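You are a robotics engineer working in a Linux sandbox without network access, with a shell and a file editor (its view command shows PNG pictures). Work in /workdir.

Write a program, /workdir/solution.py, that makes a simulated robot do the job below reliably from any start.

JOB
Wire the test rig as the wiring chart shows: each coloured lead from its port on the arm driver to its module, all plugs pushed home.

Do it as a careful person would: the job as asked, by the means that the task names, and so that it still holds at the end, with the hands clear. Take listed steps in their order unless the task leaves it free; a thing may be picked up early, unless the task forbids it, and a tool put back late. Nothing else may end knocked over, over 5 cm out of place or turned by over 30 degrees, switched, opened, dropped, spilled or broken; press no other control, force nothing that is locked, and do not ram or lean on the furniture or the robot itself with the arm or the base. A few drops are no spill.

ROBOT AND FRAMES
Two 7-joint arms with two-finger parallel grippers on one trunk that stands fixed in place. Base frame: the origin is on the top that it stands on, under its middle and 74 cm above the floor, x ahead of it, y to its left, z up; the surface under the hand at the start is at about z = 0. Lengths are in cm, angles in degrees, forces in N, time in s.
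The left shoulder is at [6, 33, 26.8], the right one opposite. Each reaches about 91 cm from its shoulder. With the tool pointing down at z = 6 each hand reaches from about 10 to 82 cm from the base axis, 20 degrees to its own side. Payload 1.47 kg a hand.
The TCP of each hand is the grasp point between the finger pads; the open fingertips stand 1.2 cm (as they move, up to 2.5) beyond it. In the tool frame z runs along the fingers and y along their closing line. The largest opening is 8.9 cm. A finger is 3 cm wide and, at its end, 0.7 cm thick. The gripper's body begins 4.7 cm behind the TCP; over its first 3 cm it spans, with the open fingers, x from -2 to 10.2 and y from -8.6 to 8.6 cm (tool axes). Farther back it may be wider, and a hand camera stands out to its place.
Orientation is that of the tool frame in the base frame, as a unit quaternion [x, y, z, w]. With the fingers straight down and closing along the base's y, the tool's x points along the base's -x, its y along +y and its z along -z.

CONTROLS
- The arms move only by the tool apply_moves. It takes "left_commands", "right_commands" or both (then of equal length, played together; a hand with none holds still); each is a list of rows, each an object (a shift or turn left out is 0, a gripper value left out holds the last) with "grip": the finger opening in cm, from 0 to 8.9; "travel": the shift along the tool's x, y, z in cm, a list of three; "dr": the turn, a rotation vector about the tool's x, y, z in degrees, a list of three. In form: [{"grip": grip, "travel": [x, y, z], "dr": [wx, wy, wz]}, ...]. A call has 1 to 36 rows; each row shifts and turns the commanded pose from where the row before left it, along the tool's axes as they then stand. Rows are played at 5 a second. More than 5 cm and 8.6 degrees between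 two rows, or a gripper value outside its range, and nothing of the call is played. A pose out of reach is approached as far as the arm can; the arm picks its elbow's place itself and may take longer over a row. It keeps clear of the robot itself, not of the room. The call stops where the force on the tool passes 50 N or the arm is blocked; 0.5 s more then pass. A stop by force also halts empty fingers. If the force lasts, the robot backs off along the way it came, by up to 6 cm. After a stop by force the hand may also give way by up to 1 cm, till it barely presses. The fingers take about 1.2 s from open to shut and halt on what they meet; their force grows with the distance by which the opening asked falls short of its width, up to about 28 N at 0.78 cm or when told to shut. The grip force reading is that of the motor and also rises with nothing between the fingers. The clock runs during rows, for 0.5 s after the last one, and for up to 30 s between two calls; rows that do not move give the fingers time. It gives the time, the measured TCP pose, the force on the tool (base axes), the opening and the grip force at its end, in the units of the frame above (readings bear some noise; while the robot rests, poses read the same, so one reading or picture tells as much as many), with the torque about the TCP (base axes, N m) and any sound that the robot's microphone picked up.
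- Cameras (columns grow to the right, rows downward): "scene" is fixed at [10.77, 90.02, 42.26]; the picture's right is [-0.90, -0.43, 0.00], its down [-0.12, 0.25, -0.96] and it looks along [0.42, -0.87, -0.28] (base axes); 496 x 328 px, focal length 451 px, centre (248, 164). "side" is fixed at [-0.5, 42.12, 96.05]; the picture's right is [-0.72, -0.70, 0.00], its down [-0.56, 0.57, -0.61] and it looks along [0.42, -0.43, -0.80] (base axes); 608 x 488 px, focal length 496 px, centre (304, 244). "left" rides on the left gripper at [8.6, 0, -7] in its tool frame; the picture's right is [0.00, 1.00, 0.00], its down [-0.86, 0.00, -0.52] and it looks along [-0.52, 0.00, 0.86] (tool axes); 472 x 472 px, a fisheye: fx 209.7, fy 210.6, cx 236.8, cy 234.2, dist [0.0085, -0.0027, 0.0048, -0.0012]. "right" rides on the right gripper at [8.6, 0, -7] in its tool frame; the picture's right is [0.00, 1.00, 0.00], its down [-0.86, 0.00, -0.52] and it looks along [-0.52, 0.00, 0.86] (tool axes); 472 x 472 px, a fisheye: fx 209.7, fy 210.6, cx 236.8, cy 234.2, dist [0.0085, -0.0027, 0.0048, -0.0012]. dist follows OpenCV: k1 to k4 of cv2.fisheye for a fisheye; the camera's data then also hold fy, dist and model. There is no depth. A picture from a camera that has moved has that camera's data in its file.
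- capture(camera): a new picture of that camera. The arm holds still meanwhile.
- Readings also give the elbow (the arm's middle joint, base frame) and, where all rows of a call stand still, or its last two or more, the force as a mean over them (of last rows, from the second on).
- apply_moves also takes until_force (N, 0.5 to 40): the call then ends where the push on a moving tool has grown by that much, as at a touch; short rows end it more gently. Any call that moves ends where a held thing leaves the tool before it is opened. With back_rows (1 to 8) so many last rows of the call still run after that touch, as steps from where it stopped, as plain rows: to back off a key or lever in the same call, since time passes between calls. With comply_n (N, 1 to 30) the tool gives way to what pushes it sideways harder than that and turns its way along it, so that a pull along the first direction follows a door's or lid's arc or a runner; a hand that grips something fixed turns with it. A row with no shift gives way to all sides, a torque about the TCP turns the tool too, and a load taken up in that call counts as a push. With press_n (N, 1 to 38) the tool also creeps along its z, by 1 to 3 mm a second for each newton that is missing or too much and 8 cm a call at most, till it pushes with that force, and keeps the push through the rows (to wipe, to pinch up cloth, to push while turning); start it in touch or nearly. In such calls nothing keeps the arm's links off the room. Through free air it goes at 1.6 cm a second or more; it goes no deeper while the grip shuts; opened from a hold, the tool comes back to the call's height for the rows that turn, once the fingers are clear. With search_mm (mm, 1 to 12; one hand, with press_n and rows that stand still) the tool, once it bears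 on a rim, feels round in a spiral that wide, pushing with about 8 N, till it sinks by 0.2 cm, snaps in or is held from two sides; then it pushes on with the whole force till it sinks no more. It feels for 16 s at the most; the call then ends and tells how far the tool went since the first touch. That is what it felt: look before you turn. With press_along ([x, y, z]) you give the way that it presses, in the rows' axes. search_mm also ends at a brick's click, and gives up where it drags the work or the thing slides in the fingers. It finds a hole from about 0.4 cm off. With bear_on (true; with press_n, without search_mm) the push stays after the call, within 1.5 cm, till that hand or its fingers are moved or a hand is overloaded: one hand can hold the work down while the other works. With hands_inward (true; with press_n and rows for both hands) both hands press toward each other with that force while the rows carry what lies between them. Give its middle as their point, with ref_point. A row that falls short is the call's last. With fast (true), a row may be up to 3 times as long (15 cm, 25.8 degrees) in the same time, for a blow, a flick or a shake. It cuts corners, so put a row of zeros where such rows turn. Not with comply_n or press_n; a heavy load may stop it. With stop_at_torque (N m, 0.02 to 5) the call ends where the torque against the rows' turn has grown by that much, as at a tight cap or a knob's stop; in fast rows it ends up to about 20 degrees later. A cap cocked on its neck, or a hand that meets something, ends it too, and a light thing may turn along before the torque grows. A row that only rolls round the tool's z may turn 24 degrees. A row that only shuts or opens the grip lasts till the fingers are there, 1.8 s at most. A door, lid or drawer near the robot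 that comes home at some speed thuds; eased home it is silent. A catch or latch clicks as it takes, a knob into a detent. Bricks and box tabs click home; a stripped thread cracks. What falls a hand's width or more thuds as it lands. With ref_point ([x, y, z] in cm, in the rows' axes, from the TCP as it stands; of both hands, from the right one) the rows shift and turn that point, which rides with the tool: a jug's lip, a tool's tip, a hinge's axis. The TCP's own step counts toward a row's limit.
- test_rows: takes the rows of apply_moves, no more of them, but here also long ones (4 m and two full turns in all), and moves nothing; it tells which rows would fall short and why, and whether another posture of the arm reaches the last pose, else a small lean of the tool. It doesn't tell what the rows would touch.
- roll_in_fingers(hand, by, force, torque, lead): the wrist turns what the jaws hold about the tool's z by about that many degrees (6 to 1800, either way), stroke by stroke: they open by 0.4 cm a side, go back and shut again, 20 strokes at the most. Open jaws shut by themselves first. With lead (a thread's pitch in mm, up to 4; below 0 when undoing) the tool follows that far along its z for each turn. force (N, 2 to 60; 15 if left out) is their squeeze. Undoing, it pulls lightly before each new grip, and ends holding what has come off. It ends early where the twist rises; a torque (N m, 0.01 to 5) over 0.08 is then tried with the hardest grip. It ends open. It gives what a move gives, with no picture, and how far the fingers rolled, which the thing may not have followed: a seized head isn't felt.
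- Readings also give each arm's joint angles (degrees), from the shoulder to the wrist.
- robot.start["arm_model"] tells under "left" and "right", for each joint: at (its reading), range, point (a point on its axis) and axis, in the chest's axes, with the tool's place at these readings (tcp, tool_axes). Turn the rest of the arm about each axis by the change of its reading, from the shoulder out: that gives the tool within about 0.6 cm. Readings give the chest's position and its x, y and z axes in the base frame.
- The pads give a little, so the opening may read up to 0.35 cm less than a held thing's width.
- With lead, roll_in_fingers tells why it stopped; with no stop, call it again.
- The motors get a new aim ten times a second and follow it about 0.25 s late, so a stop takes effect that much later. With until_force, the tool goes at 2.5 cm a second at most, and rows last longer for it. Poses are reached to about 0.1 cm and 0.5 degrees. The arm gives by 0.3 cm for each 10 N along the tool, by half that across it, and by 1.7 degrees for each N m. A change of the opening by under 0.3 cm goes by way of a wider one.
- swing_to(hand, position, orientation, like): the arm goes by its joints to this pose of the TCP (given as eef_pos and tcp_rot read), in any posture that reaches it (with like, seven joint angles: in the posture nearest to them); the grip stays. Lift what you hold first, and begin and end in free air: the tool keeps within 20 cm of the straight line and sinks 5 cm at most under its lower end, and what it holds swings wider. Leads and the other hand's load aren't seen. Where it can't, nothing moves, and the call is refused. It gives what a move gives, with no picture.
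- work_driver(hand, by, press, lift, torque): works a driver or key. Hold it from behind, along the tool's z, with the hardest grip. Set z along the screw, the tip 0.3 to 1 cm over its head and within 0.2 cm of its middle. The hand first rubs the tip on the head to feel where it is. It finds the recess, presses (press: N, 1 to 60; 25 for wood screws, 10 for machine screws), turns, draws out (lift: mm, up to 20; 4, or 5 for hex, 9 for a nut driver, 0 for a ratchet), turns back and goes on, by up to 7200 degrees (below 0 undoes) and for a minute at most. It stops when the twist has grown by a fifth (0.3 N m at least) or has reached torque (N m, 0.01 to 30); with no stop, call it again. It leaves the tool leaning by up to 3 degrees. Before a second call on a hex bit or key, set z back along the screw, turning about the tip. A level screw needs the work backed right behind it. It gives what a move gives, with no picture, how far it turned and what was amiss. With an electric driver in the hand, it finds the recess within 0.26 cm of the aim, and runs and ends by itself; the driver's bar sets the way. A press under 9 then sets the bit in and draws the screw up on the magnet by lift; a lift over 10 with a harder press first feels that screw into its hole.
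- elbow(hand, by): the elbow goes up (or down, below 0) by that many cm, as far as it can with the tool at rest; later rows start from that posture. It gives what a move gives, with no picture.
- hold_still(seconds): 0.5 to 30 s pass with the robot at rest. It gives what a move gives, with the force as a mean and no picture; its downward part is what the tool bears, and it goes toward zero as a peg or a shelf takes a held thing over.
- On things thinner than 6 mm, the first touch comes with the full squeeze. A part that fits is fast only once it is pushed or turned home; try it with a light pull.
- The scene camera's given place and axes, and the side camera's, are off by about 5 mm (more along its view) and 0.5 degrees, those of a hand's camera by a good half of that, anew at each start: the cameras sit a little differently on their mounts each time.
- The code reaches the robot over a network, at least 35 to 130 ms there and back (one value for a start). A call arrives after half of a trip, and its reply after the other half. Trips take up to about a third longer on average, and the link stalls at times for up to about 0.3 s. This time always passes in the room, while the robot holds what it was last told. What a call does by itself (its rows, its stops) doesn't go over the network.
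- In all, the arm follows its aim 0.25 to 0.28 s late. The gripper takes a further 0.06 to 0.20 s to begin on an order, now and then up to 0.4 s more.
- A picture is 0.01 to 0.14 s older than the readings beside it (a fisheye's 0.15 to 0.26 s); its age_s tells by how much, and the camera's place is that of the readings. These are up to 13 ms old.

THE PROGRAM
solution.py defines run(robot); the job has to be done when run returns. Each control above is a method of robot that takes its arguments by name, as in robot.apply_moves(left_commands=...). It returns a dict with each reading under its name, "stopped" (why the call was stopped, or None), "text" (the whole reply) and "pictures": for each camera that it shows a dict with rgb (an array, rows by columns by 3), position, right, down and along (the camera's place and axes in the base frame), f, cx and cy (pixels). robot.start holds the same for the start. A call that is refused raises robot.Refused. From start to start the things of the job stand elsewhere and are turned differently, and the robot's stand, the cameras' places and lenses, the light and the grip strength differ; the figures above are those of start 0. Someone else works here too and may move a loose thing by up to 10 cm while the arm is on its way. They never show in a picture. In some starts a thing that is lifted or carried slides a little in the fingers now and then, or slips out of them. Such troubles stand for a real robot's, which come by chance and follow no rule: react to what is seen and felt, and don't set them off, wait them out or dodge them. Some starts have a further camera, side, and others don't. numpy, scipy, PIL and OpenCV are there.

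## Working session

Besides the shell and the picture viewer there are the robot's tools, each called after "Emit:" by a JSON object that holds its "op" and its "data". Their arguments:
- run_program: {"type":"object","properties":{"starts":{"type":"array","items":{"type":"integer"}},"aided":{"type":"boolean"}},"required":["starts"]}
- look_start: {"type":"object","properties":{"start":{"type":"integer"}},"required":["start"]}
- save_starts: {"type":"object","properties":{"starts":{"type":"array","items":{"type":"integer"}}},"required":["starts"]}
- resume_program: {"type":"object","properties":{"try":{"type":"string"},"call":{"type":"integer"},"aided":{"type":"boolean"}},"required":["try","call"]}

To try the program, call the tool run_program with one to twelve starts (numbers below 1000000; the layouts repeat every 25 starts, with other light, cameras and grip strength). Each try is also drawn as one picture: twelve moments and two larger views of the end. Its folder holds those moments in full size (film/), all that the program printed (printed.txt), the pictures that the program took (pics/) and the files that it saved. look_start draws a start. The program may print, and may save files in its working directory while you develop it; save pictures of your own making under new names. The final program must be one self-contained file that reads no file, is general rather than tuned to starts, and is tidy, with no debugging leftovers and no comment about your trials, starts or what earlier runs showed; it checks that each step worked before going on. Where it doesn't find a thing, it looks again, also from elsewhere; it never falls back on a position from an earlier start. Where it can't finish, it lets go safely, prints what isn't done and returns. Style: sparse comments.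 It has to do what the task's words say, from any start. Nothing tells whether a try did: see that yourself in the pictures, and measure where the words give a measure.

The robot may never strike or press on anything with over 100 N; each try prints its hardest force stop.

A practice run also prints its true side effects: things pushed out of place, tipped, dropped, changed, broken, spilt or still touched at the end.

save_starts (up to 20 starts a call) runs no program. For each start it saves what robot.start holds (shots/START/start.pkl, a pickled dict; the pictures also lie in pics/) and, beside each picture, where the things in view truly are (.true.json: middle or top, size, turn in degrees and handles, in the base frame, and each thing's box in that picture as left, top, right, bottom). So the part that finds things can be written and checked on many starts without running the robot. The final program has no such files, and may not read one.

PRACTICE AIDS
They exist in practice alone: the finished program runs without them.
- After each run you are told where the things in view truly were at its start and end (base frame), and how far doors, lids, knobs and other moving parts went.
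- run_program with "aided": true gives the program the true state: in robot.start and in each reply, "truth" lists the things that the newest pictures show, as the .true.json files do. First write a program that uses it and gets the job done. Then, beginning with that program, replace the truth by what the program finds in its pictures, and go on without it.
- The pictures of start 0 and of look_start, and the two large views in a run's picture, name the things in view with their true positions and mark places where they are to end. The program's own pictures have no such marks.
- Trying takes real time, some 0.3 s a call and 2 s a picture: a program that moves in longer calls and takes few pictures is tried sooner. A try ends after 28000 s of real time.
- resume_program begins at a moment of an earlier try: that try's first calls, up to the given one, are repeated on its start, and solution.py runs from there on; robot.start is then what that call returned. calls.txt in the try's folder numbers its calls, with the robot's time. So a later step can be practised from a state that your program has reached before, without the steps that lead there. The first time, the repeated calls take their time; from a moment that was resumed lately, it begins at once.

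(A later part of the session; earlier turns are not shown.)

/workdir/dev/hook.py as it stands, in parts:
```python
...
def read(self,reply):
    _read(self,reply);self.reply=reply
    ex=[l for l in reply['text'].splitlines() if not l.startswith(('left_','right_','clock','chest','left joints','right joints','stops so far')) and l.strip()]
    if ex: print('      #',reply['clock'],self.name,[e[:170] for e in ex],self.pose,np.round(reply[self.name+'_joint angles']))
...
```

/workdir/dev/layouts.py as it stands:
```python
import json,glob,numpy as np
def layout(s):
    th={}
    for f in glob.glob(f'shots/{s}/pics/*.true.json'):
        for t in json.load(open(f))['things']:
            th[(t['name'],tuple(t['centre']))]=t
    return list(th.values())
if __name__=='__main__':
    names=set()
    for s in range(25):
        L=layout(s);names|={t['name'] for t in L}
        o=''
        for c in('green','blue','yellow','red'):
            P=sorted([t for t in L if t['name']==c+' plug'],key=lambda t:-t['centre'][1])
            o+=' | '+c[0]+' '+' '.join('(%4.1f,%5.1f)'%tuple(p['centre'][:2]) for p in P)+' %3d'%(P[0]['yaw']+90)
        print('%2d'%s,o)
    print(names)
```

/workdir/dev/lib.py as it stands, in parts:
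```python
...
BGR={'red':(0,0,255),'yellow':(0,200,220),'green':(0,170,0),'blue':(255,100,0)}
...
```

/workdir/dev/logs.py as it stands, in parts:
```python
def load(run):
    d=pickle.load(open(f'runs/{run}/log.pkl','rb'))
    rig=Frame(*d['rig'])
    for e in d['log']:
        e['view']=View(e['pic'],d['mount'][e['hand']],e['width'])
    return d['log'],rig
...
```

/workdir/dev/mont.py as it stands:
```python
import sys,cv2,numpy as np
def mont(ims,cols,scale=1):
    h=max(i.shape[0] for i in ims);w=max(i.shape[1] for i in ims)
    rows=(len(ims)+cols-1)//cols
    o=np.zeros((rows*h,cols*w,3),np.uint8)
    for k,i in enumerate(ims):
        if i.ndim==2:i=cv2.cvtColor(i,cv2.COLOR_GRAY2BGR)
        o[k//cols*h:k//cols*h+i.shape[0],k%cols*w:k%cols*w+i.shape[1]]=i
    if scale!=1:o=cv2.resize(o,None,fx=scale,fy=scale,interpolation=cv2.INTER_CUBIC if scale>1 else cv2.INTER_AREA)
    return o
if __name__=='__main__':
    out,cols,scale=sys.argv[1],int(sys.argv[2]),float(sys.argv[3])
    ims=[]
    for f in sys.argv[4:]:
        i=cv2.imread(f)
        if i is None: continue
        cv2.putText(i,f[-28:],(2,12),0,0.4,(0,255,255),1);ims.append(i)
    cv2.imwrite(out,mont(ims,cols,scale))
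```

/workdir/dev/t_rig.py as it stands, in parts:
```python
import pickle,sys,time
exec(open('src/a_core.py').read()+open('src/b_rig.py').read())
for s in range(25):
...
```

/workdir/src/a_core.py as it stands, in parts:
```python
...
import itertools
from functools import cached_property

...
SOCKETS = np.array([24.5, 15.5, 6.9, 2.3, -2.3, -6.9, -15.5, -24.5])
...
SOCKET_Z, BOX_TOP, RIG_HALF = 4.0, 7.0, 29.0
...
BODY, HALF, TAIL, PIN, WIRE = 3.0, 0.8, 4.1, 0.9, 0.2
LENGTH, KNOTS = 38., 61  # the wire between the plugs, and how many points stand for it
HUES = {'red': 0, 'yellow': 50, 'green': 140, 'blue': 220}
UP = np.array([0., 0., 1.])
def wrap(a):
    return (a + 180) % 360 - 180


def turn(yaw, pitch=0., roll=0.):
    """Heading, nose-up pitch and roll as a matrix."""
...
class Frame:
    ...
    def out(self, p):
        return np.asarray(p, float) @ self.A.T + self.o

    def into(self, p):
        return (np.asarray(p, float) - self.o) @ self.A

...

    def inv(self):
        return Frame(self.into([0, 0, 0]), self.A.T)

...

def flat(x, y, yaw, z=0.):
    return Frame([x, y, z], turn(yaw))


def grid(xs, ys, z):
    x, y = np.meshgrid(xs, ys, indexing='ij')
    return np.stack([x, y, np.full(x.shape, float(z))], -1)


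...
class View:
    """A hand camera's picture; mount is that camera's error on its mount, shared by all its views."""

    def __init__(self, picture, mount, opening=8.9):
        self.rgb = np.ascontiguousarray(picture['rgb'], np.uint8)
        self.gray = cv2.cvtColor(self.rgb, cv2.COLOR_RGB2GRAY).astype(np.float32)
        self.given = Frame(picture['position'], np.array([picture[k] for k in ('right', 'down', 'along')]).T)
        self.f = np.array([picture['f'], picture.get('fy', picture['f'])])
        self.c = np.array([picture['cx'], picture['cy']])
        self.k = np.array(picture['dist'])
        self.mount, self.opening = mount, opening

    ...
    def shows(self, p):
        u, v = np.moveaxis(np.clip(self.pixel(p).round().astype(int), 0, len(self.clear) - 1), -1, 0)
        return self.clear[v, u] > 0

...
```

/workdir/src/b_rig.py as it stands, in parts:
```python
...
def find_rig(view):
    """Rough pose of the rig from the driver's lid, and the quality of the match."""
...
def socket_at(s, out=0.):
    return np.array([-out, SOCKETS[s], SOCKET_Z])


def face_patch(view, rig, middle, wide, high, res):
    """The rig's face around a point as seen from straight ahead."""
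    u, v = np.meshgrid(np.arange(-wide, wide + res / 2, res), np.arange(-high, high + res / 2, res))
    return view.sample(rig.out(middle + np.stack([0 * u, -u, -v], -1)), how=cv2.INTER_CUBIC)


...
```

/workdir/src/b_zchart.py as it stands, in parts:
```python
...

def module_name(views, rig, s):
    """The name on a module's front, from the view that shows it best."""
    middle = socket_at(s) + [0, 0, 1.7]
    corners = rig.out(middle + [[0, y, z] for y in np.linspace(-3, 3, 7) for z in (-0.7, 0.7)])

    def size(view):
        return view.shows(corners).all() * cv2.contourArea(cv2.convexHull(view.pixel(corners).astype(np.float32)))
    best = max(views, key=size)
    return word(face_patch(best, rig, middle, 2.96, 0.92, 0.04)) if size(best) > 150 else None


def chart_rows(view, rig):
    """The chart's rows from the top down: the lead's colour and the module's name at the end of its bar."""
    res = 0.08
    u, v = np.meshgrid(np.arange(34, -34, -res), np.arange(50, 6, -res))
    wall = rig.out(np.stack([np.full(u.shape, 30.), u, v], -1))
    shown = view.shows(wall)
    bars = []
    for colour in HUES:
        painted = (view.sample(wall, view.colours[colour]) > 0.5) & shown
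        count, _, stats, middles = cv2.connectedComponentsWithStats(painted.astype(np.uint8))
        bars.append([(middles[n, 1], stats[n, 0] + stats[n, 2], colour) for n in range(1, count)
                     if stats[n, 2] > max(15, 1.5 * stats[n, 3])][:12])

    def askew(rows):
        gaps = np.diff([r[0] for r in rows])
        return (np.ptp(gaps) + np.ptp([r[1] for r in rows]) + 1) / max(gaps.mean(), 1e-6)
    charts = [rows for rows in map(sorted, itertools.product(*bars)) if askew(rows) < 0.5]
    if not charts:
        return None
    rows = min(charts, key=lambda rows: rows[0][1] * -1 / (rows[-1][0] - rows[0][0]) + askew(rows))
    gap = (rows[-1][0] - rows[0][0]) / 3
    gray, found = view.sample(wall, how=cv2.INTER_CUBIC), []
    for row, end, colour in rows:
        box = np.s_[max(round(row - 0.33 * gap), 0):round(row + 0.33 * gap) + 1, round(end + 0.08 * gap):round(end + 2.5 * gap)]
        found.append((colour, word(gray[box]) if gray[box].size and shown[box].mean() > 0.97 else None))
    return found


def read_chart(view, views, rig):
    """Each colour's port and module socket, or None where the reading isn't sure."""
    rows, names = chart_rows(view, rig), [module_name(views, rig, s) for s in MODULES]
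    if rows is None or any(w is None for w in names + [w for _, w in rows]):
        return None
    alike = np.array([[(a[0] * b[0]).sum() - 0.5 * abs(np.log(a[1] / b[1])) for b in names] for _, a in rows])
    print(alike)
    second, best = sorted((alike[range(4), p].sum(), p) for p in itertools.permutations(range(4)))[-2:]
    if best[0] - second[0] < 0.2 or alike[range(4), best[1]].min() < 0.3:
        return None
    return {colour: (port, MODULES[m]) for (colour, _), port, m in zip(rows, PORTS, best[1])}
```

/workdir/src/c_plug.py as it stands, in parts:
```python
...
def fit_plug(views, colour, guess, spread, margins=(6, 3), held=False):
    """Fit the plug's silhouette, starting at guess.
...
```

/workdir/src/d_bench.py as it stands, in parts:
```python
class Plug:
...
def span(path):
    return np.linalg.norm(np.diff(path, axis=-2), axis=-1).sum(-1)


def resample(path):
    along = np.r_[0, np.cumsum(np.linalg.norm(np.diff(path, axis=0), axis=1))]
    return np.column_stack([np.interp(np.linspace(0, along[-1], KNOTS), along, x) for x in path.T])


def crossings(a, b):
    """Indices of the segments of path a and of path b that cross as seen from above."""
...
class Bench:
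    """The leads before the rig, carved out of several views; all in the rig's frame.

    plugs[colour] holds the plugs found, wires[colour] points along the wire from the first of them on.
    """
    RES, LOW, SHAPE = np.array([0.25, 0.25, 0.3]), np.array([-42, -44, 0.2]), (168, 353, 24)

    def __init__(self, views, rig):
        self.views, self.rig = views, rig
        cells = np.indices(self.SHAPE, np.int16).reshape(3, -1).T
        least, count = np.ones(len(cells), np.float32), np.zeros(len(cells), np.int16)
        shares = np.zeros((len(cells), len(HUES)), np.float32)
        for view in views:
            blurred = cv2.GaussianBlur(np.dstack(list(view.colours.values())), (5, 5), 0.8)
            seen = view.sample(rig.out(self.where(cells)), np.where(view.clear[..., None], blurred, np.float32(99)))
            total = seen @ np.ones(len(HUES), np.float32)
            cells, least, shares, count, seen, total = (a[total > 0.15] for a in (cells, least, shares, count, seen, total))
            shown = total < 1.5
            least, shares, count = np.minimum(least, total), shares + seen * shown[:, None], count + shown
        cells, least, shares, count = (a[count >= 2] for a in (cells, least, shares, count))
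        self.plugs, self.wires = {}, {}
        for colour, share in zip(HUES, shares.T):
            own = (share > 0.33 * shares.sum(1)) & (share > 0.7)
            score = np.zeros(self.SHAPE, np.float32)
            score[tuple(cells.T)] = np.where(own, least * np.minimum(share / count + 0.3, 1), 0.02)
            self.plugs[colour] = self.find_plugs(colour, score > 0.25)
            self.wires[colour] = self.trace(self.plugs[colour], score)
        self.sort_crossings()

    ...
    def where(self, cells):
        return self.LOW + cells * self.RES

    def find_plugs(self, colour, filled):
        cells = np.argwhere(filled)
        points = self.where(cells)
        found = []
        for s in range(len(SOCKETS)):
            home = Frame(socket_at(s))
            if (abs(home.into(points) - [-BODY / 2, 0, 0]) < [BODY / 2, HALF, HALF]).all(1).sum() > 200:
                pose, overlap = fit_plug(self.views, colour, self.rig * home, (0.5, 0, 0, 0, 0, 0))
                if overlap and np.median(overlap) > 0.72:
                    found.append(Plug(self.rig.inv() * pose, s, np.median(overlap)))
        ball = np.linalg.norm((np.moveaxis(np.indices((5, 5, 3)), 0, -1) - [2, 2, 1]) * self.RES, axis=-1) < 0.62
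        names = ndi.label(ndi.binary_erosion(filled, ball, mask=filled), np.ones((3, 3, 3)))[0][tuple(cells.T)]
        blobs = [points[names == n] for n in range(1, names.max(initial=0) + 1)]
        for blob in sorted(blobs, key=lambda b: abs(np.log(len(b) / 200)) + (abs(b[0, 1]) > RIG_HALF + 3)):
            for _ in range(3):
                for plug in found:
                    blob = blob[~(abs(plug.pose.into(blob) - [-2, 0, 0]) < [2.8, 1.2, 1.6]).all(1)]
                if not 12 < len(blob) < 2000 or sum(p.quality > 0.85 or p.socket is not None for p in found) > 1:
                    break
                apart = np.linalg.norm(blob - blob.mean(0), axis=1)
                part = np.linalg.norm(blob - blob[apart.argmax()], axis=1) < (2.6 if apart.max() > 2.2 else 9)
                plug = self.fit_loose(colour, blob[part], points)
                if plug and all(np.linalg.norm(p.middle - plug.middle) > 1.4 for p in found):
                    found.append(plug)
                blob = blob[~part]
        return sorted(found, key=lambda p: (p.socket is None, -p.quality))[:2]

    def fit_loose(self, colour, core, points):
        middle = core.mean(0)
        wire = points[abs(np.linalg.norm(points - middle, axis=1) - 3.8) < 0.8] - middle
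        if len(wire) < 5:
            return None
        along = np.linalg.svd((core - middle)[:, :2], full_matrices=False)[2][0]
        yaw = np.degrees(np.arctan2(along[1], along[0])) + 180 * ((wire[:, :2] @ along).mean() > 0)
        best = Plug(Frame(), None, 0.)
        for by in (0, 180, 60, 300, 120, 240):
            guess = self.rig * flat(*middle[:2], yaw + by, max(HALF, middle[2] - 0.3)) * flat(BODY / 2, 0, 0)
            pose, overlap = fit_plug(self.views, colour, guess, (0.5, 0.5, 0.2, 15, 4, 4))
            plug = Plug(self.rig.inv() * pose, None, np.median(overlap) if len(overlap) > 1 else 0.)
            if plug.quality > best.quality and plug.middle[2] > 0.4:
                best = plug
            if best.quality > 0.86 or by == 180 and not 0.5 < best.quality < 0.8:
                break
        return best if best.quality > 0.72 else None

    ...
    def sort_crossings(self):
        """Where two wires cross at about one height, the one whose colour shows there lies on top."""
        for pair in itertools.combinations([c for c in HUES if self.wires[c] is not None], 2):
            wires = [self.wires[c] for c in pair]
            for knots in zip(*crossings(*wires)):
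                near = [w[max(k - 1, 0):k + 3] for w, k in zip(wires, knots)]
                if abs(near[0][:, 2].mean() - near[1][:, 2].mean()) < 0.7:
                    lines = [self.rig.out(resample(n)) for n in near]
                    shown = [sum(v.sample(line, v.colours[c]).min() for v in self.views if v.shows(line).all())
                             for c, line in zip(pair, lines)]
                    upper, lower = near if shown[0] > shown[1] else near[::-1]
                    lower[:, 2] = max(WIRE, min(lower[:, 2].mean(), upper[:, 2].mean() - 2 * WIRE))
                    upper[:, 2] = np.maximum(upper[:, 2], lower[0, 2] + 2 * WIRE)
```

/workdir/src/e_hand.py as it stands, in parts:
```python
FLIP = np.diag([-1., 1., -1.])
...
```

```bash
cd /workdir; cat > /tmp/cov.py <<'E'
exec(open('dev/lib.py').read())
st=pickle.load(open('shots/0/start.pkl','rb'))
for s in range(0,25,3):
    d=pickle.load(open(f'shots/{s}/start.pkl','rb'));print(s,d['left_eef_pos'],d['right_eef_pos'],d['left_tcp_rot'],d['left_joint angles'])
v=View(st['pictures']['left'],np.zeros(6));v.clear
CAM=Frame([-8.6,0,7],[[0,0.856,0.517],[-1,0,0],[0,-0.517,0.856]])
H=Frame(st['left_eef_pos'],Rot.from_quat(st['left_tcp_rot']).as_matrix()@FLIP);CAM=H.inv()*v.given;print(CAM.o,CAM.A)
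P=np.r_[grid(np.arange(-36,0.1,2),np.arange(-36,36.1,2),0.5).reshape(-1,3),grid(np.arange(-6,0.1,2),np.arange(-26,26.1,2),4).reshape(-1,3)]
W=np.where(P[:,0]>-20,1,0.5)*np.where(P[:,0]>-30,1,0.4)*np.where(abs(P[:,1])<31,1,0.4)
def see(p):
    v.given=Frame(p[:3],turn(*p[3:]))*CAM
    d=P-v.given.o;r=np.linalg.norm(d,axis=1)
    return v.shows(P),d/r[:,None],r,v.given.o
def pen(p):
    f=Frame(p[:3],turn(*p[3:]));e=max((f*CAM).o[0]+0.5,0)+max(15-p[2],0)+max(abs(p[4])-30,0)*0.3+max(abs(p[3])-40,0)*.3
    for rx in(37.5,47.5):
        for ry in (7,17):
            w=f.out([0,0,25])+[rx-6,ry-33,-26.8];r=np.linalg.norm(w)
            e+=max(24-np.hypot(*w[:2]),0)+max(r-66,0)+max(-wrap(p[3]-np.degrees(np.arctan2(w[1],w[0]))),0)*0.1
    return e
def qual(S):
    I=np.zeros((len(P),3,3));n=0
    for sh,d,r,o in S:
        I+=(sh*(25/r)**2)[:,None,None]*(np.eye(3)-d[:,:,None]*d[:,None]);n=n+sh
    return np.linalg.eigvalsh(I)[:,0],n
def score(ps,fixed=[]):
    q,n=qual([see(p) for p in ps]+fixed);return (W*(q/(q+0.12))).sum()/W.sum()-0.05*sum(map(pen,ps))
old=np.array([(-13,-20,16,0,-15),(-1,-5,16,0,-15),(-14,7,16,0,-15),(-2,19,16,15,-15)],float)
new=np.array([(-17,-28,16,32,20),(8,-8,16,29,-29),(-26,3,20,-2,19),(4,28,16,18,-35)],float)
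print(score(old),[pen(p) for p in old],score(new),[pen(p) for p in new])
rng=np.random.default_rng(0)
for ps in(old,new):
    b=score(ps)
    for it in range(2500):
        q=ps.copy();q[rng.integers(4)]+=rng.normal(size=5)*[2,2,1,6,5]*rng.choice([0.3,1,2]);s=score(q)
        if s>b: ps,b=q,s
    print(b,ps.round(),[round(pen(p),1) for p in ps],[see(p)[3].round() for p in ps])
    q,n=qual([see(p) for p in ps])
    for row in n[:19*37].reshape(19,37)[::-1,::-1]: print(''.join(map(str,row)))
E
python3 /tmp/cov.py
```

```text
0 [38.75, 25.33, 30.88] [48.96, -6.27, 34.27] [-0.001, 1.0, 0.0, 0.0] [73.1, -42.5, -42.7, 128.4, -27.4, 86.1, -139.0]
3 [42.65, 41.73, 33.01] [46.27, -0.28, 27.51] [0.0, 1.0, 0.0, 0.0] [-60.9, -26.5, 37.6, 119.5, 15.9, 82.3, 151.5]
6 [32.74, 21.5, 37.93] [38.81, -5.27, 29.23] [0.0, 1.0, 0.0, 0.0] [65.5, -41.1, -25.9, 122.4, -16.7, 95.4, -136.2]
9 [33.43, 20.38, 37.74] [38.79, -5.43, 36.18] [-0.001, 1.0, 0.0, 0.0] [65.8, -38.7, -26.2, 121.6, -16.1, 94.0, -136.3]
12 [38.94, 25.02, 33.69] [49.34, -7.47, 35.31] [-0.001, 1.0, 0.0, 0.001] [82.2, -46.2, -44.8, 122.7, -30.8, 93.2, -134.2]
15 [39.72, 31.51, 30.65] [38.98, -3.89, 27.6] [0.0, 1.0, 0.0, 0.0] [45.5, -34.3, -32.7, 129.5, -18.0, 80.9, -159.5]
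18 [39.86, 34.0, 27.83] [38.32, -8.14, 34.49] [-0.001, 1.0, 0.0, 0.0] [58.8, -42.9, -45.5, 132.6, -29.4, 81.7, -153.2]
21 [40.45, 34.87, 28.39] [49.99, -2.13, 33.64] [-0.001, 1.0, 0.0, 0.0] [-47.1, -33.0, 35.0, 131.9, 18.8, 76.9, 159.0]
24 [37.4, 32.48, 32.51] [38.75, -5.55, 33.51] [-0.001, 1.0, 0.0, 0.0] [60.1, -46.5, -39.1, 128.6, -27.2, 90.7, -149.4]
[-8.64   0.067  6.9  ] [[ 0.     0.855  0.518]
 [ 1.    -0.    -0.001]
 [-0.001  0.518 -0.855]]
0.6661879274286472 [0.0, 0.0, 0.0, 0.0] -0.6910380755096263 [0.0, np.float64(6.055720909207116), np.float64(21.570368507279447), np.float64(3.061140470507636)]
0.8354044806854732 [[-22. -27.  16.  27.  30.]
 [  4. -11.  15.  20. -26.]
 [-17.  -2.  16. -16.  -3.]
 [  3.  28.  15.  19. -27.]] [0.0, 0.0, 0.0, 0.0] [array([-32., -32.,  18.]), array([ -1., -13.,  25.]), array([-25.,   0.,  23.]), array([-2., 27., 26.])]
4444444443332222344444444444222222222
4444444444433222244444444443222222222
4444444444444222444444444443222222222
3444444444444433444444444432222222222
3444444444444444444444444432222222222
3344444444444444444444444432222223333
3344444444444444444444444322233333333
2334444444444444444444444433333333333
2334444444444444444444444333333333333
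2233444444444444444444444333333333333
2223344444444444444444443333333333333
2223334444444444444444443333333333333
2222334444444444444444433333333333333
2222233444444444444444333333333333333
2222223334444444444443333333333333333
2222222233444444444433333333333333331
2222222223334444444333333333333333311
2222222222333344433333333333333321111
1122222222223332233333333333321111100
0.8560823335356942 [[-18. -31.  16.  33.  30.]
 [  3.  -6.  15.   1. -29.]
 [-33.  -8.  15.   1.  30.]
 [ -2.  35.  15.  35. -30.]] [0.0, 0.0, 0.0, 0.0] [array([-27., -37.,  18.]), array([-1., -6., 25.]), array([-44.,  -8.,  17.]), array([-6., 32., 25.])]
4444444443222233334444444333332222333
4444444444333233344444444333332222333
4444444444433343444444444333332223333
4444444444444444444444444333333333333
4444444444444444444444444333333333333
4444444444444444444444444333333333333
4444444444444444444444444333333333333
4444444444444444444444443333333333333
4444444444444444444444443333333333333
4444444444444444444444443333333333333
3444444444444444444444433333333333333
3444444444444444444444433333333333333
3344444444444444444444333333333333333
3334444444444444444444333333333333333
2233444444444444444443333333333333332
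2223344444444444444443333333333333222
2222234444444444444433333333333222222
2222222444444444444333333222222222221
2222222224444433332222222222222222200
```

```bash
cd /workdir; sed -i 's/^    for rx in(37.5,47.5):/    e+=max(-17-f.out([0,0,25])[0],0)+max(-24-(f*CAM).o[0],0)+max(-26-(f*CAM).o[1],0)\n    for rx in(37.5,47.5):/; s/^for s in range(0,25,3):/for s in []:/; s/max(15-p\[2\],0)/max(16-p[2],0)/' /tmp/cov.py; python3 /tmp/cov.py; python3 - <<'E'
import pickle
for s in range(25):
    d=pickle.load(open(f'/workdir/shots/{s}/start.pkl','rb'));print(s,d['left_eef_pos'],d['right_eef_pos'],d['left_joint angles'][6],d['right_joint angles'][6])
E
```

```text
[-8.64   0.067  6.9  ] [[ 0.     0.855  0.518]
 [ 1.    -0.    -0.001]
 [-0.001  0.518 -0.855]]
0.6661879274286472 [np.float64(0.0), np.float64(0.0), np.float64(0.0), np.float64(0.0)] -3.001557297381053 [np.float64(16.669241820426524), np.float64(6.055720909207116), np.float64(51.111511124281456), np.float64(3.061140470507636)]
0.8032965196381178 [[-13. -20.  17.  40.   9.]
 [  5.  -3.  16. -15. -22.]
 [-14.   3.  16.  -5.  -5.]
 [  2.  37.  16.  35. -30.]] [0.0, 0.0, 0.0, 0.0] [array([-21., -26.,  22.]), array([-1., -1., 26.]), array([-21.,   4.,  24.]), array([-2., 35., 26.])]
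3333333322222344444444333222223332333
3333333332223333444444333222233333333
3333333333223333344444333233333333333
3333333333333333334444333333333333333
3333333333333333333444443333333333333
3333333333333333333344443333333333333
2333333333333433333444443333333333333
2233333444334444444444443333333333333
2233344444444444444444433333333333333
2223444444444444444444433333333333333
3333444444444444444444333333333333333
3333344444444444444444333333333333333
2333333444444444444443333333333333331
2233333344444444444443333333333333300
2223333333444444444433333333333332000
2222233333334444444333333333333200000
2222223333333334443333333333220000000
2222222233333333322232322222000000000
2222222222233333222222222000000000000
0.7968183958351562 [[-14. -20.  17.  36.   9.]
 [  5. -15.  16.  29. -13.]
 [-13.   2.  16. -11.  -2.]
 [  2.  34.  17.  37. -30.]] [0.0, 0.0, 0.0, 0.0] [array([-21., -26.,  22.]), array([ -1., -18.,  25.]), array([-21.,   3.,  24.]), array([-1., 31., 27.])]
3233333333322233444444443332222222222
3333333333322333344444443332222233332
3333333333333333344444443332333333333
3333333333333333334444443333333333333
3333333333333333333444444443333333333
3333333333333333333444444433333333333
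3333334444434444434444444433333333333
2333444444444444444444444433333333333
2224444444444444444444444333333333333
2333344444444444444444444333333333322
2233334444444444444444443333333333222
2223333334444444444444443333333322222
2222333333334444444444433333332222221
2222233333333334444444333322222222211
2222223333333333333333222222222222100
2222222233333333333332222222222210000
2222222222333333333322222222221000000
2222222222223333333222222222000000000
2222222222222222232222210000000000000
0 [38.75, 25.33, 30.88] [48.96, -6.27, 34.27] -139.0 -146.4
1 [41.41, 33.73, 27.32] [38.81, -5.37, 29.45] 157.2 -140.2
2 [38.22, 26.07, 31.83] [39.05, -2.98, 33.22] -156.5 -138.1
3 [42.65, 41.73, 33.01] [46.27, -0.28, 27.51] 151.5 -139.4
4 [36.04, 29.04, 34.09] [38.93, -4.14, 28.83] -142.9 -139.2
5 [36.56, 28.42, 35.17] [38.6, -6.55, 29.85] -142.8 -141.1
6 [32.74, 21.5, 37.93] [38.81, -5.27, 29.23] -136.2 -140.4
7 [44.54, 48.79, 32.98] [39.07, -2.78, 32.39] 144.7 -133.8
8 [47.82, 37.05, 28.79] [38.05, -9.27, 29.54] 164.9 -140.8
9 [33.43, 20.38, 37.74] [38.79, -5.43, 36.18] -136.3 -140.5
10 [39.54, 24.04, 27.66] [46.05, -4.59, 34.92] -142.6 -144.3
11 [34.95, 30.34, 35.03] [37.92, -9.8, 37.22] -132.7 -141.7
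12 [38.94, 25.02, 33.69] [49.34, -7.47, 35.31] -134.2 -148.0
13 [40.15, 35.24, 32.74] [46.13, -3.88, 34.75] 157.1 -143.5
14 [43.73, 46.17, 34.92] [46.23, -1.6, 32.08] 149.5 -140.9
15 [39.72, 31.51, 30.65] [38.98, -3.89, 27.6] -159.5 -139.1
16 [35.79, 29.39, 35.75] [37.6, -10.93, 36.63] -143.2 -140.7
17 [36.74, 28.18, 30.89] [56.84, -5.34, 27.47] -152.6 -144.0
18 [39.86, 34.0, 27.83] [38.32, -8.14, 34.49] -153.2 -141.3
19 [39.46, 24.18, 32.48] [38.06, -9.15, 38.0] -134.6 -141.2
20 [36.24, 28.78, 36.77] [37.94, -9.66, 34.01] -133.6 -141.2
21 [40.45, 34.87, 28.39] [49.99, -2.13, 33.64] 159.0 -141.5
22 [37.22, 53.67, 33.88] [31.76, 4.22, 37.7] 141.4 -125.0
23 [40.51, 30.03, 29.14] [38.94, -4.13, 33.65] -158.2 -139.2
24 [37.4, 32.48, 32.51] [38.75, -5.55, 33.51] -149.4 -140.7
```

```bash
cd /workdir; rm -rf src_old2; cp -r src src_old2
python3 - <<'E'
import re
def sub(f,a,b,n=1):
    s=open(f).read();assert a in s,(f,a);open(f,'w').write(s.replace(a,b))
sub('src/a_core.py','from functools import cached_property','from functools import cached_property, lru_cache\nfrom math import comb')
sub('src/a_core.py',"    def __init__(self, picture, mount, opening=8.9):","    def __init__(self, picture, mount, opening, ground):")
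sub('src/a_core.py',"self.given = Frame(picture['position'],","self.given = ground.inv() * Frame(picture['position'],")
f='src/b_zchart.py'
sub(f,'    print(alike)\n','')
sub(f,'def module_name(views, rig, s):','def module_name(views, s):')
sub(f,'corners = rig.out(middle + [[0, y, z] for y in np.linspace(-3, 3, 7) for z in (-0.7, 0.7)])','corners = middle + [[0, y, z] for y in np.linspace(-3, 3, 7) for z in (-0.7, 0.7)]')
sub(f,'face_patch(best, rig, middle','face_patch(best, Frame(), middle')
sub(f,'def chart_rows(view, rig):','def chart_rows(view):')
sub(f,'wall = rig.out(np.stack([np.full(u.shape, 30.), u, v], -1))','wall = np.stack([np.full(u.shape, 30.), u, v], -1)')
sub(f,'def read_chart(view, views, rig):','def read_chart(view, views):')
sub(f,'chart_rows(view, rig), [module_name(views, rig, s)','chart_rows(view), [module_name(views, s)')
f='src/d_bench.py'
sub(f,'''    def __init__(self, views, rig):
        self.views, self.rig = views, rig
''','''    def __init__(self, views, seated):
        self.views, self.seated = views, seated
''')
sub(f,'rig.out(self.where(cells))','self.where(cells)')
sub(f,'''            if (abs(home.into(points) - [-BODY / 2, 0, 0]) < [BODY / 2, HALF, HALF]).all(1).sum() > 200:
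                pose, overlap = fit_plug(self.views, colour, self.rig * home, (0.5, 0, 0, 0, 0, 0))
                if overlap and np.median(overlap) > 0.72:
                    found.append(Plug(self.rig.inv() * pose, s, np.median(overlap)))
''','''            expected = self.seated.get(s) == colour
            if (abs(home.into(points) - [-BODY / 2, 0, 0]) < [BODY / 2, HALF, HALF]).all(1).sum() > (100 if expected else 200):
                pose, overlap = fit_plug(self.views, colour, home, (0.5, 0, 0, 0, 0, 0))
                if overlap and np.median(overlap) > (0.5 if expected else 0.72):
                    found.append(Plug(pose, s, np.median(overlap)))
''')
sub(f,'guess = self.rig * flat(','guess = flat(')
sub(f,'Plug(self.rig.inv() * pose, None','Plug(pose, None')
sub(f,'lines = [self.rig.out(resample(n)) for n in near]','lines = [resample(n) for n in near]')
sub(f,"out of several views; all in the rig's frame.","out of several views.")
E
cat > src/e_hand.py <<'E'


FLIP = np.diag([-1., 1., -1.])
TIPS = 2.47  # how far the nearly shut fingertips stand beyond the TCP
WIDE = 8.9


class Hand:
    """One arm. Its frame is the TCP's, but with z up the fingers and the camera behind; poses are given in ground."""

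    def __init__(self, robot, name):
        self.robot, self.name = robot, name
        self.side = 1 if name == 'left' else -1
        self.shoulder = np.array([6, 33 * self.side, 26.8])
        self.ground, self.mount = Frame(), np.zeros(6)
        self.sounds = []
        self.yaw = self.side * (robot.start[name + '_joint angles'][6] + 160)  # counts the wrist's whole turns
        self.read(robot.start)

    def read(self, reply):
        axes = Rot.from_quat(reply[self.name + '_tcp_rot']).as_matrix() @ FLIP
        self.frame = self.ground.inv() * Frame(reply[self.name + '_eef_pos'], axes)
        self.yaw += wrap(self.frame.yaw - self.yaw)
        self.width, self.joints = reply[self.name + '_width'], reply[self.name + '_joint angles']
        self.sounds += [line for line in reply['text'].splitlines() if line.startswith('heard')]
        self.stopped = reply['stopped']

    def heard(self, sound):
        """Whether there was such a sound since the last time of asking."""
        count = len(self.sounds)
        self.sounds = [line for line in self.sounds if sound not in line]
        return len(self.sounds) < count

    def reaches(self, frame):
        frame = self.ground * frame
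        wrist = frame.out([0, 0, 25]) - self.shoulder
        twist = wrap(frame.yaw - np.degrees(np.arctan2(wrist[1], wrist[0]))) * self.side
        return 19 < np.linalg.norm(wrist) < 69.5 and -38 < twist < 145

    def rows(self, frames, step):
        rows, frame = [], self.frame
        last = np.array([*frame.o, self.yaw, frame.pitch])
        for goal in frames:
            change = np.array([*goal.o, goal.yaw, goal.pitch]) - last
            n = int(np.ceil(max(np.linalg.norm(change[:3]) / step, np.hypot(*change[3:]) / 7, 1e-6)))
            for k in range(1, n + 1):
                to = posed(*(last + change * k / n))
                d = frame.inv() * to
                rows.append({'travel': (FLIP @ d.o).tolist(),
                             'dr': (FLIP @ Rot.from_matrix(d.A).as_rotvec(degrees=True)).tolist()})
                frame = to
            last += change
        return rows

    def play(self, rows, **options):
        for i in range(0, len(rows), 24):
            self.read(self.robot.apply_moves(**{self.name + '_commands': rows[i:i + 24]}, **options))
            if self.stopped:
                break

    def near(self, frame, within):
        turned = Rot.from_matrix(frame.A.T @ self.frame.A).magnitude()
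        return np.linalg.norm(frame.o - self.frame.o) < within and np.degrees(turned) < 0.7 + 4 * within

    def move(self, *frames, step=4.5, grip=None, within=0.6, **options):
        """Go through the frames; tells whether the hand got to the last one."""
        rows = self.rows(frames, step)
        if grip is not None:
            rows[0]['grip'] = grip
        self.play(rows, **options)
        for _ in range(2):
            if not self.stopped and not self.near(frames[-1], within):
                self.lift_elbow()
                self.play(self.rows(frames[-1:], step), **options)
        return not self.stopped and self.near(frames[-1], max(within, 0.3))

    def lift_elbow(self):
        if abs(self.joints[2]) > 45:
            self.read(self.robot.elbow(hand=self.name, by=20))

    def travel(self, goal, height=0., **options):
        """Go to goal by way of the given height, or of the higher end's."""
        height = max(height, goal.o[2], self.frame.o[2])
        return self.move(*(Frame([*f.o[:2], height], f.A) for f in (self.frame, goal)), goal, **options)

    def grip(self, opening):
        self.play([{'grip': opening}])

    def look(self):
        self.read(self.robot.hold_still(seconds=0.5))
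        return View(self.robot.capture(camera=self.name)['pictures'][self.name], self.mount, self.width, self.ground)
E
python3 - <<'E'
def sub(f,a,b,n=1):
    s=open(f).read();assert a in s,(f,a);open(f,'w').write(s.replace(a,b))
sub('/workdir/src/a_core.py','''def flat(x, y, yaw, z=0.):
    return Frame([x, y, z], turn(yaw))
''','''def posed(x, y, z, yaw=0., pitch=0.):
    return Frame([x, y, z], turn(yaw, pitch))


def flat(x, y, yaw, z=0.):
    return posed(x, y, z, yaw)
''')
sub('/workdir/src/a_core.py','''    def inv(self):
''','''    def __add__(self, shift):
        return Frame(self.o + shift, self.A)

    def inv(self):
''')
E
cat > src/f_grasp.py <<'E'


JAWS, PINCH = 2.8, 1.8  # openings to go round a plug and round a wire


def gripper_outline():
    h = np.arange(-TIPS, 9, 0.4)
    x = np.interp(h, [1.2, 1.7, 3, 4.2, 4.3], [1.5, 1.3, 0.9, 0.7, 2])
    y = np.interp(h, [-TIPS, 1.2, 1.7, 3, 3.8, 4.3, 4.5], [0.75, 0.9, 1.3, 2.6, 4, 4.9, 5.7]) + JAWS / 2
    return np.concatenate([np.c_[i * x, j * y, h] for i in (1, -1) for j in (1, -1)])


OUTLINE = gripper_outline()


def rig_gap(points):
    """Least distance of the points from the rig: its base plate, its boxes and what stands on the modules."""
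    x, y, z = points[:, 0], abs(points[:, 1]), points[:, 2]
    solids = [np.maximum(-0.3 - x, z - 1.2), np.maximum(-x, z - BOX_TOP), np.max([1 - x, z - 12.5, 11.5 - y], 0)]
    return np.maximum(np.min(solids, 0), y - RIG_HALF - 1).min()


def finger_gap(frame, opening, balls):
    """Least distance of the balls from the room that the fingers sweep as they come down and shut."""
    p = frame.into(balls[:, :3])
    return (np.max([abs(p[:, 0]) - 1.5, abs(p[:, 1]) - opening / 2 - 0.8, -TIPS - p[:, 2]], 0) - balls[:, 3]).min()


def feasible(hand, frame):
    return hand.reaches(frame) and (frame.o[0] < -8 or rig_gap(frame.out(OUTLINE)) > 0.2)


# How far behind the plug's front the fingers take it, their lean, and their tips' height over its axis.
GRASPS = [(1.95, 0, -0.3), (2.4, 0, -0.3), (2.4, 15, -0.22), (2.9, 0, -0.3), (2.9, 15, -0.22), (1.95, 0, 0.05),
          (2.4, 15, 0.15), (1.7, -15, -0.22)]


def grasp_frame(plug, grasp):
    back, lean, rise = grasp
    return posed(*plug.out([-back, 0, 0]) + rise * UP, plug.yaw, lean) * Frame(TIPS * UP)


def awkwardness(hand, plug):
    """The cost, in moves, of the trouble that the rig and the arm's reach give in taking this plug."""
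    if plug.quality > 0 and abs(plug.pose.yaw) < 100:
        for grasp, cost in ((GRASPS[0], 0), (GRASPS[4], 0.3), (GRASPS[-1], 1)):
            if feasible(hand, grasp_frame(plug.pose, grasp)):
                return cost + max(abs(plug.pose.yaw) - 40, 0) / 30
    return TUG
E
cat > src/g_plan.py <<'E'


TUG = 4.  # the cost, in moves, of having to tug a plug free by its wire
SPOTS = [(x, side * y) for x in (-5, -9, -15) for y in (2.5, 7, 11, 15.5, 20, 24.5, 29) for side in (1, -1)]
BEZIER = np.array([[comb(5, k) * t ** k * (1 - t) ** (5 - k) for k in range(6)] for t in np.linspace(0, 1, 30)])
ALONG = np.linspace(0, LENGTH, KNOTS)


def unit(v):
    return v / (np.linalg.norm(v) + 1e-9)


def drape(a, b):
    """The likely course of the wire between two plugs."""
    back_a, back_b = -a.pose.A[:, 0], -b.pose.A[:, 0]
    middle, across = (a.tail + b.tail) / 2, 8 * unit(b.tail - a.tail)
    taut = BEZIER @ [a.tail, a.tail + 5 * back_a, middle - across, middle + across, b.tail + 5 * back_b, b.tail]
    bulge = np.outer(BEZIER[:, 2] + BEZIER[:, 3], unit(back_a + back_b))
    depths = np.arange(0, 32, 4.)
    wire = resample(taut + bulge * np.interp(LENGTH, span(taut + depths[:, None, None] * bulge), depths))
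    falls = [p.tail[2] - (0.1 if p.socket is None else 0.21) * s for p, s in ((a, ALONG), (b, ALONG[::-1]))]
    wire[:, 2] = np.maximum(np.max(falls, 0), WIRE)
    return wire


def relaxed(plug, other):
    """A loose plug turns till its wire leaves it about as a free bow would."""
    if plug.socket is not None:
        return plug
    chord, yaw = other.tail - plug.tail, plug.pose.yaw
    bow = min(131 * max(1 - np.linalg.norm(chord) / LENGTH, 0) ** 0.58, 100)
    off = min((wrap(np.degrees(np.arctan2(chord[1], chord[0])) + 180 + s * bow - yaw) for s in (1, -1)), key=abs)
    return Plug(flat(*plug.pose.o[:2], yaw + off - np.clip(off, -10, 10), HALF), None, plug.quality)


class Lead:
    """Two plugs and the wire from the first to the second, as seen or (with no wire given) as foreseen."""

    def __init__(self, plugs, wire=None):
        self.plugs, self.seen = plugs, wire is not None
        self.wire = wire if self.seen else drape(*plugs)

    @cached_property
    def balls(self):
        heights = np.where(self.wire[:, 2] < 0.5, WIRE, self.wire[:, 2])
        return np.r_[self.plugs[0].balls, np.c_[self.wire[:, :2], heights, np.full(KNOTS, WIRE)], self.plugs[1].balls]

    def beyond(self, end, knots=8):
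        """The lead's balls without one plug and the start of its wire."""
        return self.balls[::1 - 2 * end][len(self.plugs[end].balls) + knots:]

    def after(self, end, goal):
        """The lead with one plug taken to a socket or a spot, and the cost of the strain that puts on it."""
        old, other = self.plugs[end], self.plugs[1 - end]
        new = Plug(flat(*goal, 0, HALF)) if isinstance(goal, tuple) else Plug(Frame(socket_at(goal)), goal)
        chord = (new.pose.o - other.pose.o) * [1, 1, 0]
        apart = np.linalg.norm(chord)
        if other.socket is None:
            strain = max(apart - 29, 0) * 0.25
            if apart > 33:
                other = Plug(other.pose + unit(chord) * (apart - 33), None, other.quality)
        else:
            strain = max(apart - 28, 0) * 0.4 + max(apart - 32, 0) * 3
        flipped = chord[1] * (old.pose.o[1] - other.pose.o[1]) < 0
        strain += max((12 if flipped else 6) - abs(chord[1]), 0) * 0.4 + 0.2 * flipped
        for _ in range(2):
            new, other = relaxed(new, other), relaxed(other, new)
        return Lead((other, new) if end else (new, other)), strain


def crowding(plug, balls, sure):
    """How surely (0 to 1) the balls are in the fingers' way at this plug: the raised ones, and all of them."""
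    p = plug.pose.into(balls[:, :3])
    gaps = np.maximum(abs(p[:, 0] + 1.8) - 1.7, abs(p[:, 1]) - 2.2) - balls[:, 3]
    margin, soft = (0, 0.1) if sure else (0.2, 0.6)
    raised = gaps[balls[:, 2] > 0.55].min(initial=9)
    return [0.5 - 0.5 * np.tanh((gap - margin) / soft / 2) for gap in (raised, raised if sure else gaps.min() + 0.5)]


class Planner:
    """Orders the moves so that no plug gets buried under a wire or is lifted from beneath one.

    A move is (colour, end, goal), the goal being a socket or a spot to lay the plug down for the time being.
    """

    def __init__(self, hand, leads, wiring, home, failures):
        self.leads, self.wiring, self.home, self.failures = leads, wiring, home, failures
        self.rng = np.random.default_rng(0)
        self.awkward = lru_cache(None)(lambda plug: awkwardness(hand, plug))
        self.after, self.crowded, self.crossed = map(lru_cache(None), (Lead.after, self.crowded, self.crossed))

    @staticmethod
    def crowded(lead, end, other):
        return crowding(lead.plugs[end], lead.beyond(end) if other is lead else other.balls, lead.seen and other.seen)

    @staticmethod
    def crossed(lead, other):
        return [(i, j, lead.wire[i, 2] < other.wire[j, 2]) for i, j in zip(*crossings(lead.wire, other.wire))]

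    def hooks(self, lead, end, stamps, other, others_stamps):
        """How badly another wire lies over this one; the part near a plug that was moved later lies on top."""
        def layer(stamps, knot):
            return max(stamps[0] * (knot < 42), stamps[1] * (knot > 18))
        return sum(1 - 0.8 * abs(end - i / KNOTS) for i, j, lower in self.crossed(lead, other)
                   if (layer(stamps, i), not lower) < (layer(others_stamps, j), True))

    def cost(self, plan):
        leads, stamps, total = dict(self.leads), {c: [0, 0] for c in self.leads}, 0.
        for n, (colour, end, goal) in enumerate(plan, 1):
            lead = leads[colour]
            moved, strain = self.after(lead, end, goal)
            way = abs(moved.plugs[end].middle[1] - lead.plugs[end].middle[1])
            trouble = self.awkward(lead.plugs[end])
            total += 1 + strain + way / 200 + self.failures.get((colour, end), 0) * 0.7 ** n
            for c, other in leads.items():
                trouble += TUG * self.crowded(lead, end, other)[max(stamps[c]) > stamps[colour][end]]
                if c != colour:
                    total += self.hooks(lead, end, stamps[colour], other, stamps[c]) * (1 + way / 10)
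                    if isinstance(goal, tuple):
                        total += np.dot(self.crowded(moved, end, other), (TUG, 0.5))
            total += min(trouble, TUG + 0.2 * trouble)
            leads[colour], stamps[colour][end] = moved, n
        return total

    def mended(self, plan):
        """The plan with one last move into a fitting socket for each plug that isn't home, and none after it."""
        goals = {}
        for colour, lead in self.leads.items():
            def agreement(sockets):
                return sum(2 * (lead.plugs[e].socket == s) + ((colour, e, s) in plan) for e, s in enumerate(sockets))
            for end, socket in enumerate(max(itertools.permutations(self.wiring[colour]), key=agreement)):
                if not (lead.plugs[end].socket == socket and socket in self.home):
                    goals[colour, end] = socket
        moves = []
        for colour, end, goal in plan:
            if (colour, end) in goals:
                moves.append((colour, end, goal if isinstance(goal, tuple) else goals.pop((colour, end))))
        return moves + [(*plug, socket) for plug, socket in goals.items()]

    def varied(self, plan):
        plan, pick = list(plan), self.rng.integers
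        n, kind = pick(len(plan)), pick(10)
        colour, end, goal = plan[n]
        spot = colour, end, SPOTS[pick(len(SPOTS))]
        if kind < 3:
            plan.insert(pick(len(plan)), plan.pop(n))
        elif kind < 5:
            rest = [m for m in plan if m[0] != colour]
            n = pick(len(rest) + 1)
            plan = rest[:n] + [m for m in plan if m[0] == colour] + rest[n:]
        elif kind < 6:
            plan = [(c, e, sum(self.wiring[c]) - g if c == colour and not isinstance(g, tuple) else g) for c, e, g in plan]
        elif isinstance(goal, tuple):
            plan[n:n + 1] = [spot] * (kind < 9)
        elif kind < 8:
            plan.insert(pick(n + 1), spot)
        return self.mended(plan)

    def improve(self, plan, tries):
        """Simulated annealing, starting from the plan so far."""
        best = plan = self.mended(plan)
        least = cost = self.cost(plan)
        for heat in np.geomspace(1.2, 0.1, tries if plan else 0):
            trial = self.varied(plan)
            if (new := self.cost(trial)) < cost + heat * self.rng.exponential():
                plan, cost = trial, new
                if cost < least - 0.05:
                    best, least = plan, cost
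        return best
E
cat > dev/t_plan.py <<'E'
exec(open('dev/lib.py').read());exec(open('dev/layouts.py').read().split("if __name__")[0])
WIRING={'yellow':(2,6),'red':(3,0),'green':(4,7),'blue':(5,1)}
class Rb: pass
def setup(s):
    rb=Rb();rb.start=pickle.load(open(f'shots/{s}/start.pkl','rb'));h=Hand(rb,'left')
    h.ground=flat(*RIGS[s],0);L=layout(s);leads={}
    for c in HUES:
        P=sorted([t for t in L if t['name']==c+' plug'],key=lambda t:-t['centre'][1])
        ps=[Plug(h.ground.inv()*flat(*p['centre'][:2],p['yaw']+90,0.8)*flat(1.5,0,0)) for p in P]
        leads[c]=Lead(ps,drape(*ps))
    return h,leads
def draw(leads,k=4):
    im=np.full((42*k,76*k,3),255,np.uint8);px=lambda p:(int((38-p[1])*k),int((3-p[0])*k))
    for c,l in leads.items():
        cv2.polylines(im,[np.array([px(a) for a in l.wire])],False,BGR[c],1,cv2.LINE_AA)
        for p in l.plugs: cv2.fillPoly(im,[np.array([px(a) for a in p.pose.out([[0,.8,0],[0,-.8,0],[-3,-.8,0],[-3,.8,0]])])],BGR[c])
    for y in SOCKETS: cv2.circle(im,px((0.5,y)),2,(0,0,0),-1)
    im[-1]=0;im[:,-1]=0
    return im
def fmt(plan): return ' '.join('%s%d>%s'%(c[0],e,str(g).replace(' ','')) for c,e,g in plan)
E
grep -n "pickle\|RIG" dev/t_rig.py dev/cam.py dev/base.py | head; cat dev/t_rig.py; python3 - <<'E'
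import json,glob
for s in (0,1,2,3):
    for f in glob.glob(f'/workdir/shots/{s}/pics/*scene*.true.json'):
        print([ (t['name'],t['centre']) for t in json.load(open(f))['things'] if 'plug' not in t['name'] and 'lead' not in t['name']])
E
```

```text
dev/t_rig.py:1:import pickle,sys,time
dev/t_rig.py:4:    st=pickle.load(open(f'shots/{s}/start.pkl','rb'))
dev/base.py:1:import numpy as np, cv2, pickle, time
import pickle,sys,time
exec(open('src/a_core.py').read()+open('src/b_rig.py').read())
for s in range(25):
    st=pickle.load(open(f'shots/{s}/start.pkl','rb'))
    o=''
    t=time.time()
    for h in('left','right'):
        f,sc=find_rig(View(st['pictures'][h],np.zeros(6)))
        o+=f' | {f.o[0]:.2f} {f.o[1]:.2f} {f.yaw:.1f} s={sc:.2f}'
    print(s,o,'%.2f'%(time.time()-t))
[('folded red t-shirt', [24.0, 53.8, 3.1]), ('folded red t-shirt', [24.3, 54.2, 1.0])]
[('folded red t-shirt', [24.0, 53.8, 3.1]), ('folded red t-shirt', [24.3, 54.2, 1.0]), ('rubber pad', [30.0, -30.8, 1.4]), ('thumb nut', [21.7, -30.8, 1.5])]
[('folded red t-shirt', [24.0, 53.8, 3.1]), ('rubber pad', [30.0, -30.8, 1.4]), ('folded red t-shirt', [24.3, 54.2, 1.0])]
[('folded red t-shirt', [29.0, 58.8, 3.1]), ('rubber pad', [35.0, -25.8, 1.4]), ('folded red t-shirt', [29.3, 59.2, 1.0]), ('clamp plate', [43.0, -32.0, 2.3])]
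```

```bash
cd /workdir; cat > /tmp/r.py <<'E'
exec(open('dev/t_plan.py').read())
R={}
for s in range(25):
    st=pickle.load(open(f'shots/{s}/start.pkl','rb'))
    t=[t for t in layout(s) if 'shirt' in t['name'] and t['centre'][2]>2]
    f,sc=max([find_rig(View(st['pictures'][h],np.zeros(6),8.9,Frame())) for h in('left','right')],key=lambda a:a[1])
    print(s,t and t[0]['centre'],f.o.round(1),round(sc,2))
    R[s]=(round(t[0]['centre'][0]+18.5,1),round(t[0]['centre'][1]-46.8,1)) if t else tuple(f.o[:2].round(1))
print(R)
open('dev/t_plan.py','a').write('RIGS=%r\n'%{k:tuple(map(float,v)) for k,v in R.items()})
E
python3 /tmp/r.py
```

```text
0 [24.0, 53.8, 3.1] [42.4  7.1  0. ] 0.7
1 [24.0, 53.8, 3.1] [42.4  6.8  0. ] 0.76
2 [24.0, 53.8, 3.1] [42.4  6.5  0. ] 0.75
3 [29.0, 58.8, 3.1] [46.8 11.6  0. ] 0.73
4 [29.0, 53.8, 3.1] [47.8  6.6  0. ] 0.76
5 [] [42.5  7.3  0. ] 0.75
6 [] [46.8  7.   0. ] 0.8
7 [29.0, 58.8, 3.1] [47.3 12.   0. ] 0.75
8 [24.0, 53.8, 3.1] [42.6  6.9  0. ] 0.71
9 [] [42.   7.2  0. ] 0.79
10 [24.0, 53.8, 3.1] [42.5  7.   0. ] 0.75
11 [24.0, 53.8, 3.1] [42.5  6.8  0. ] 0.72
12 [24.0, 53.8, 3.1] [42.   7.5  0. ] 0.7
13 [19.0, 53.8, 3.1] [37.5  7.3  0. ] 0.63
14 [24.0, 58.8, 3.1] [42.9 11.8  0. ] 0.63
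15 [] [47.4 12.   0. ] 0.72
16 [29.0, 53.8, 3.1] [47.   6.9  0. ] 0.73
17 [24.0, 53.8, 3.1] [42.2  7.5  0. ] 0.63
18 [19.0, 53.8, 3.1] [37.4  7.1  0. ] 0.65
19 [24.0, 53.8, 3.1] [42.7  6.8  0. ] 0.77
20 [] [42.9  7.2  0. ] 0.74
21 [29.0, 58.8, 3.1] [47.2 12.6  0. ] 0.71
22 [29.0, 63.8, 3.1] [47.2 16.6  0. ] 0.76
23 [24.0, 53.8, 3.1] [42.3  6.6  0. ] 0.76
24 [24.0, 53.8, 3.1] [42.4  6.7  0. ] 0.74
{0: (42.5, 7.0), 1: (42.5, 7.0), 2: (42.5, 7.0), 3: (47.5, 12.0), 4: (47.5, 7.0), 5: (np.float64(42.5), np.float64(7.3)), 6: (np.float64(46.8), np.float64(7.0)), 7: (47.5, 12.0), 8: (42.5, 7.0), 9: (np.float64(42.0), np.float64(7.2)), 10: (42.5, 7.0), 11: (42.5, 7.0), 12: (42.5, 7.0), 13: (37.5, 7.0), 14: (42.5, 12.0), 15: (np.float64(47.4), np.float64(12.0)), 16: (47.5, 7.0), 17: (42.5, 7.0), 18: (37.5, 7.0), 19: (42.5, 7.0), 20: (np.float64(42.9), np.float64(7.2)), 21: (47.5, 12.0), 22: (47.5, 17.0), 23: (42.5, 7.0), 24: (42.5, 7.0)}
```

```bash
cd /workdir; cat > /tmp/p.py <<'E'
exec(open('dev/t_plan.py').read())
ims=[]
for s in (0,3,8,13,22):
    h,leads=setup(s)
    for tries in (1000,3000,8000):
        P=Planner(h,leads,WIRING,set(),{});t=time.time();plan=P.improve([],tries)
        print(s,tries,'%.1fs'%(time.time()-t),'%.2f'%P.cost(plan),fmt(plan))
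    L=dict(leads);row=[draw(L)]
    for c,e,g in plan: L[c]=L[c].after(e,g)[0];row.append(draw(L))
    if s in(0,22): ims+=(row+[row[0]*0]*15)[:15]
cv2.imwrite('v/p.png',mont(ims,5))
E
python3 /tmp/p.py
```

```text
Traceback (most recent call last):
  File "/tmp/p.py", line 6, in <module>
    P=Planner(h,leads,WIRING,set(),{});t=time.time();plan=P.improve([],tries)
                                                          ~~~~~~~~~^^^^^^^^^^
  File "<string>", line 894, in improve
  File "<string>", line 884, in varied
TypeError: can't multiply sequence by non-int of type 'numpy.bool'
```

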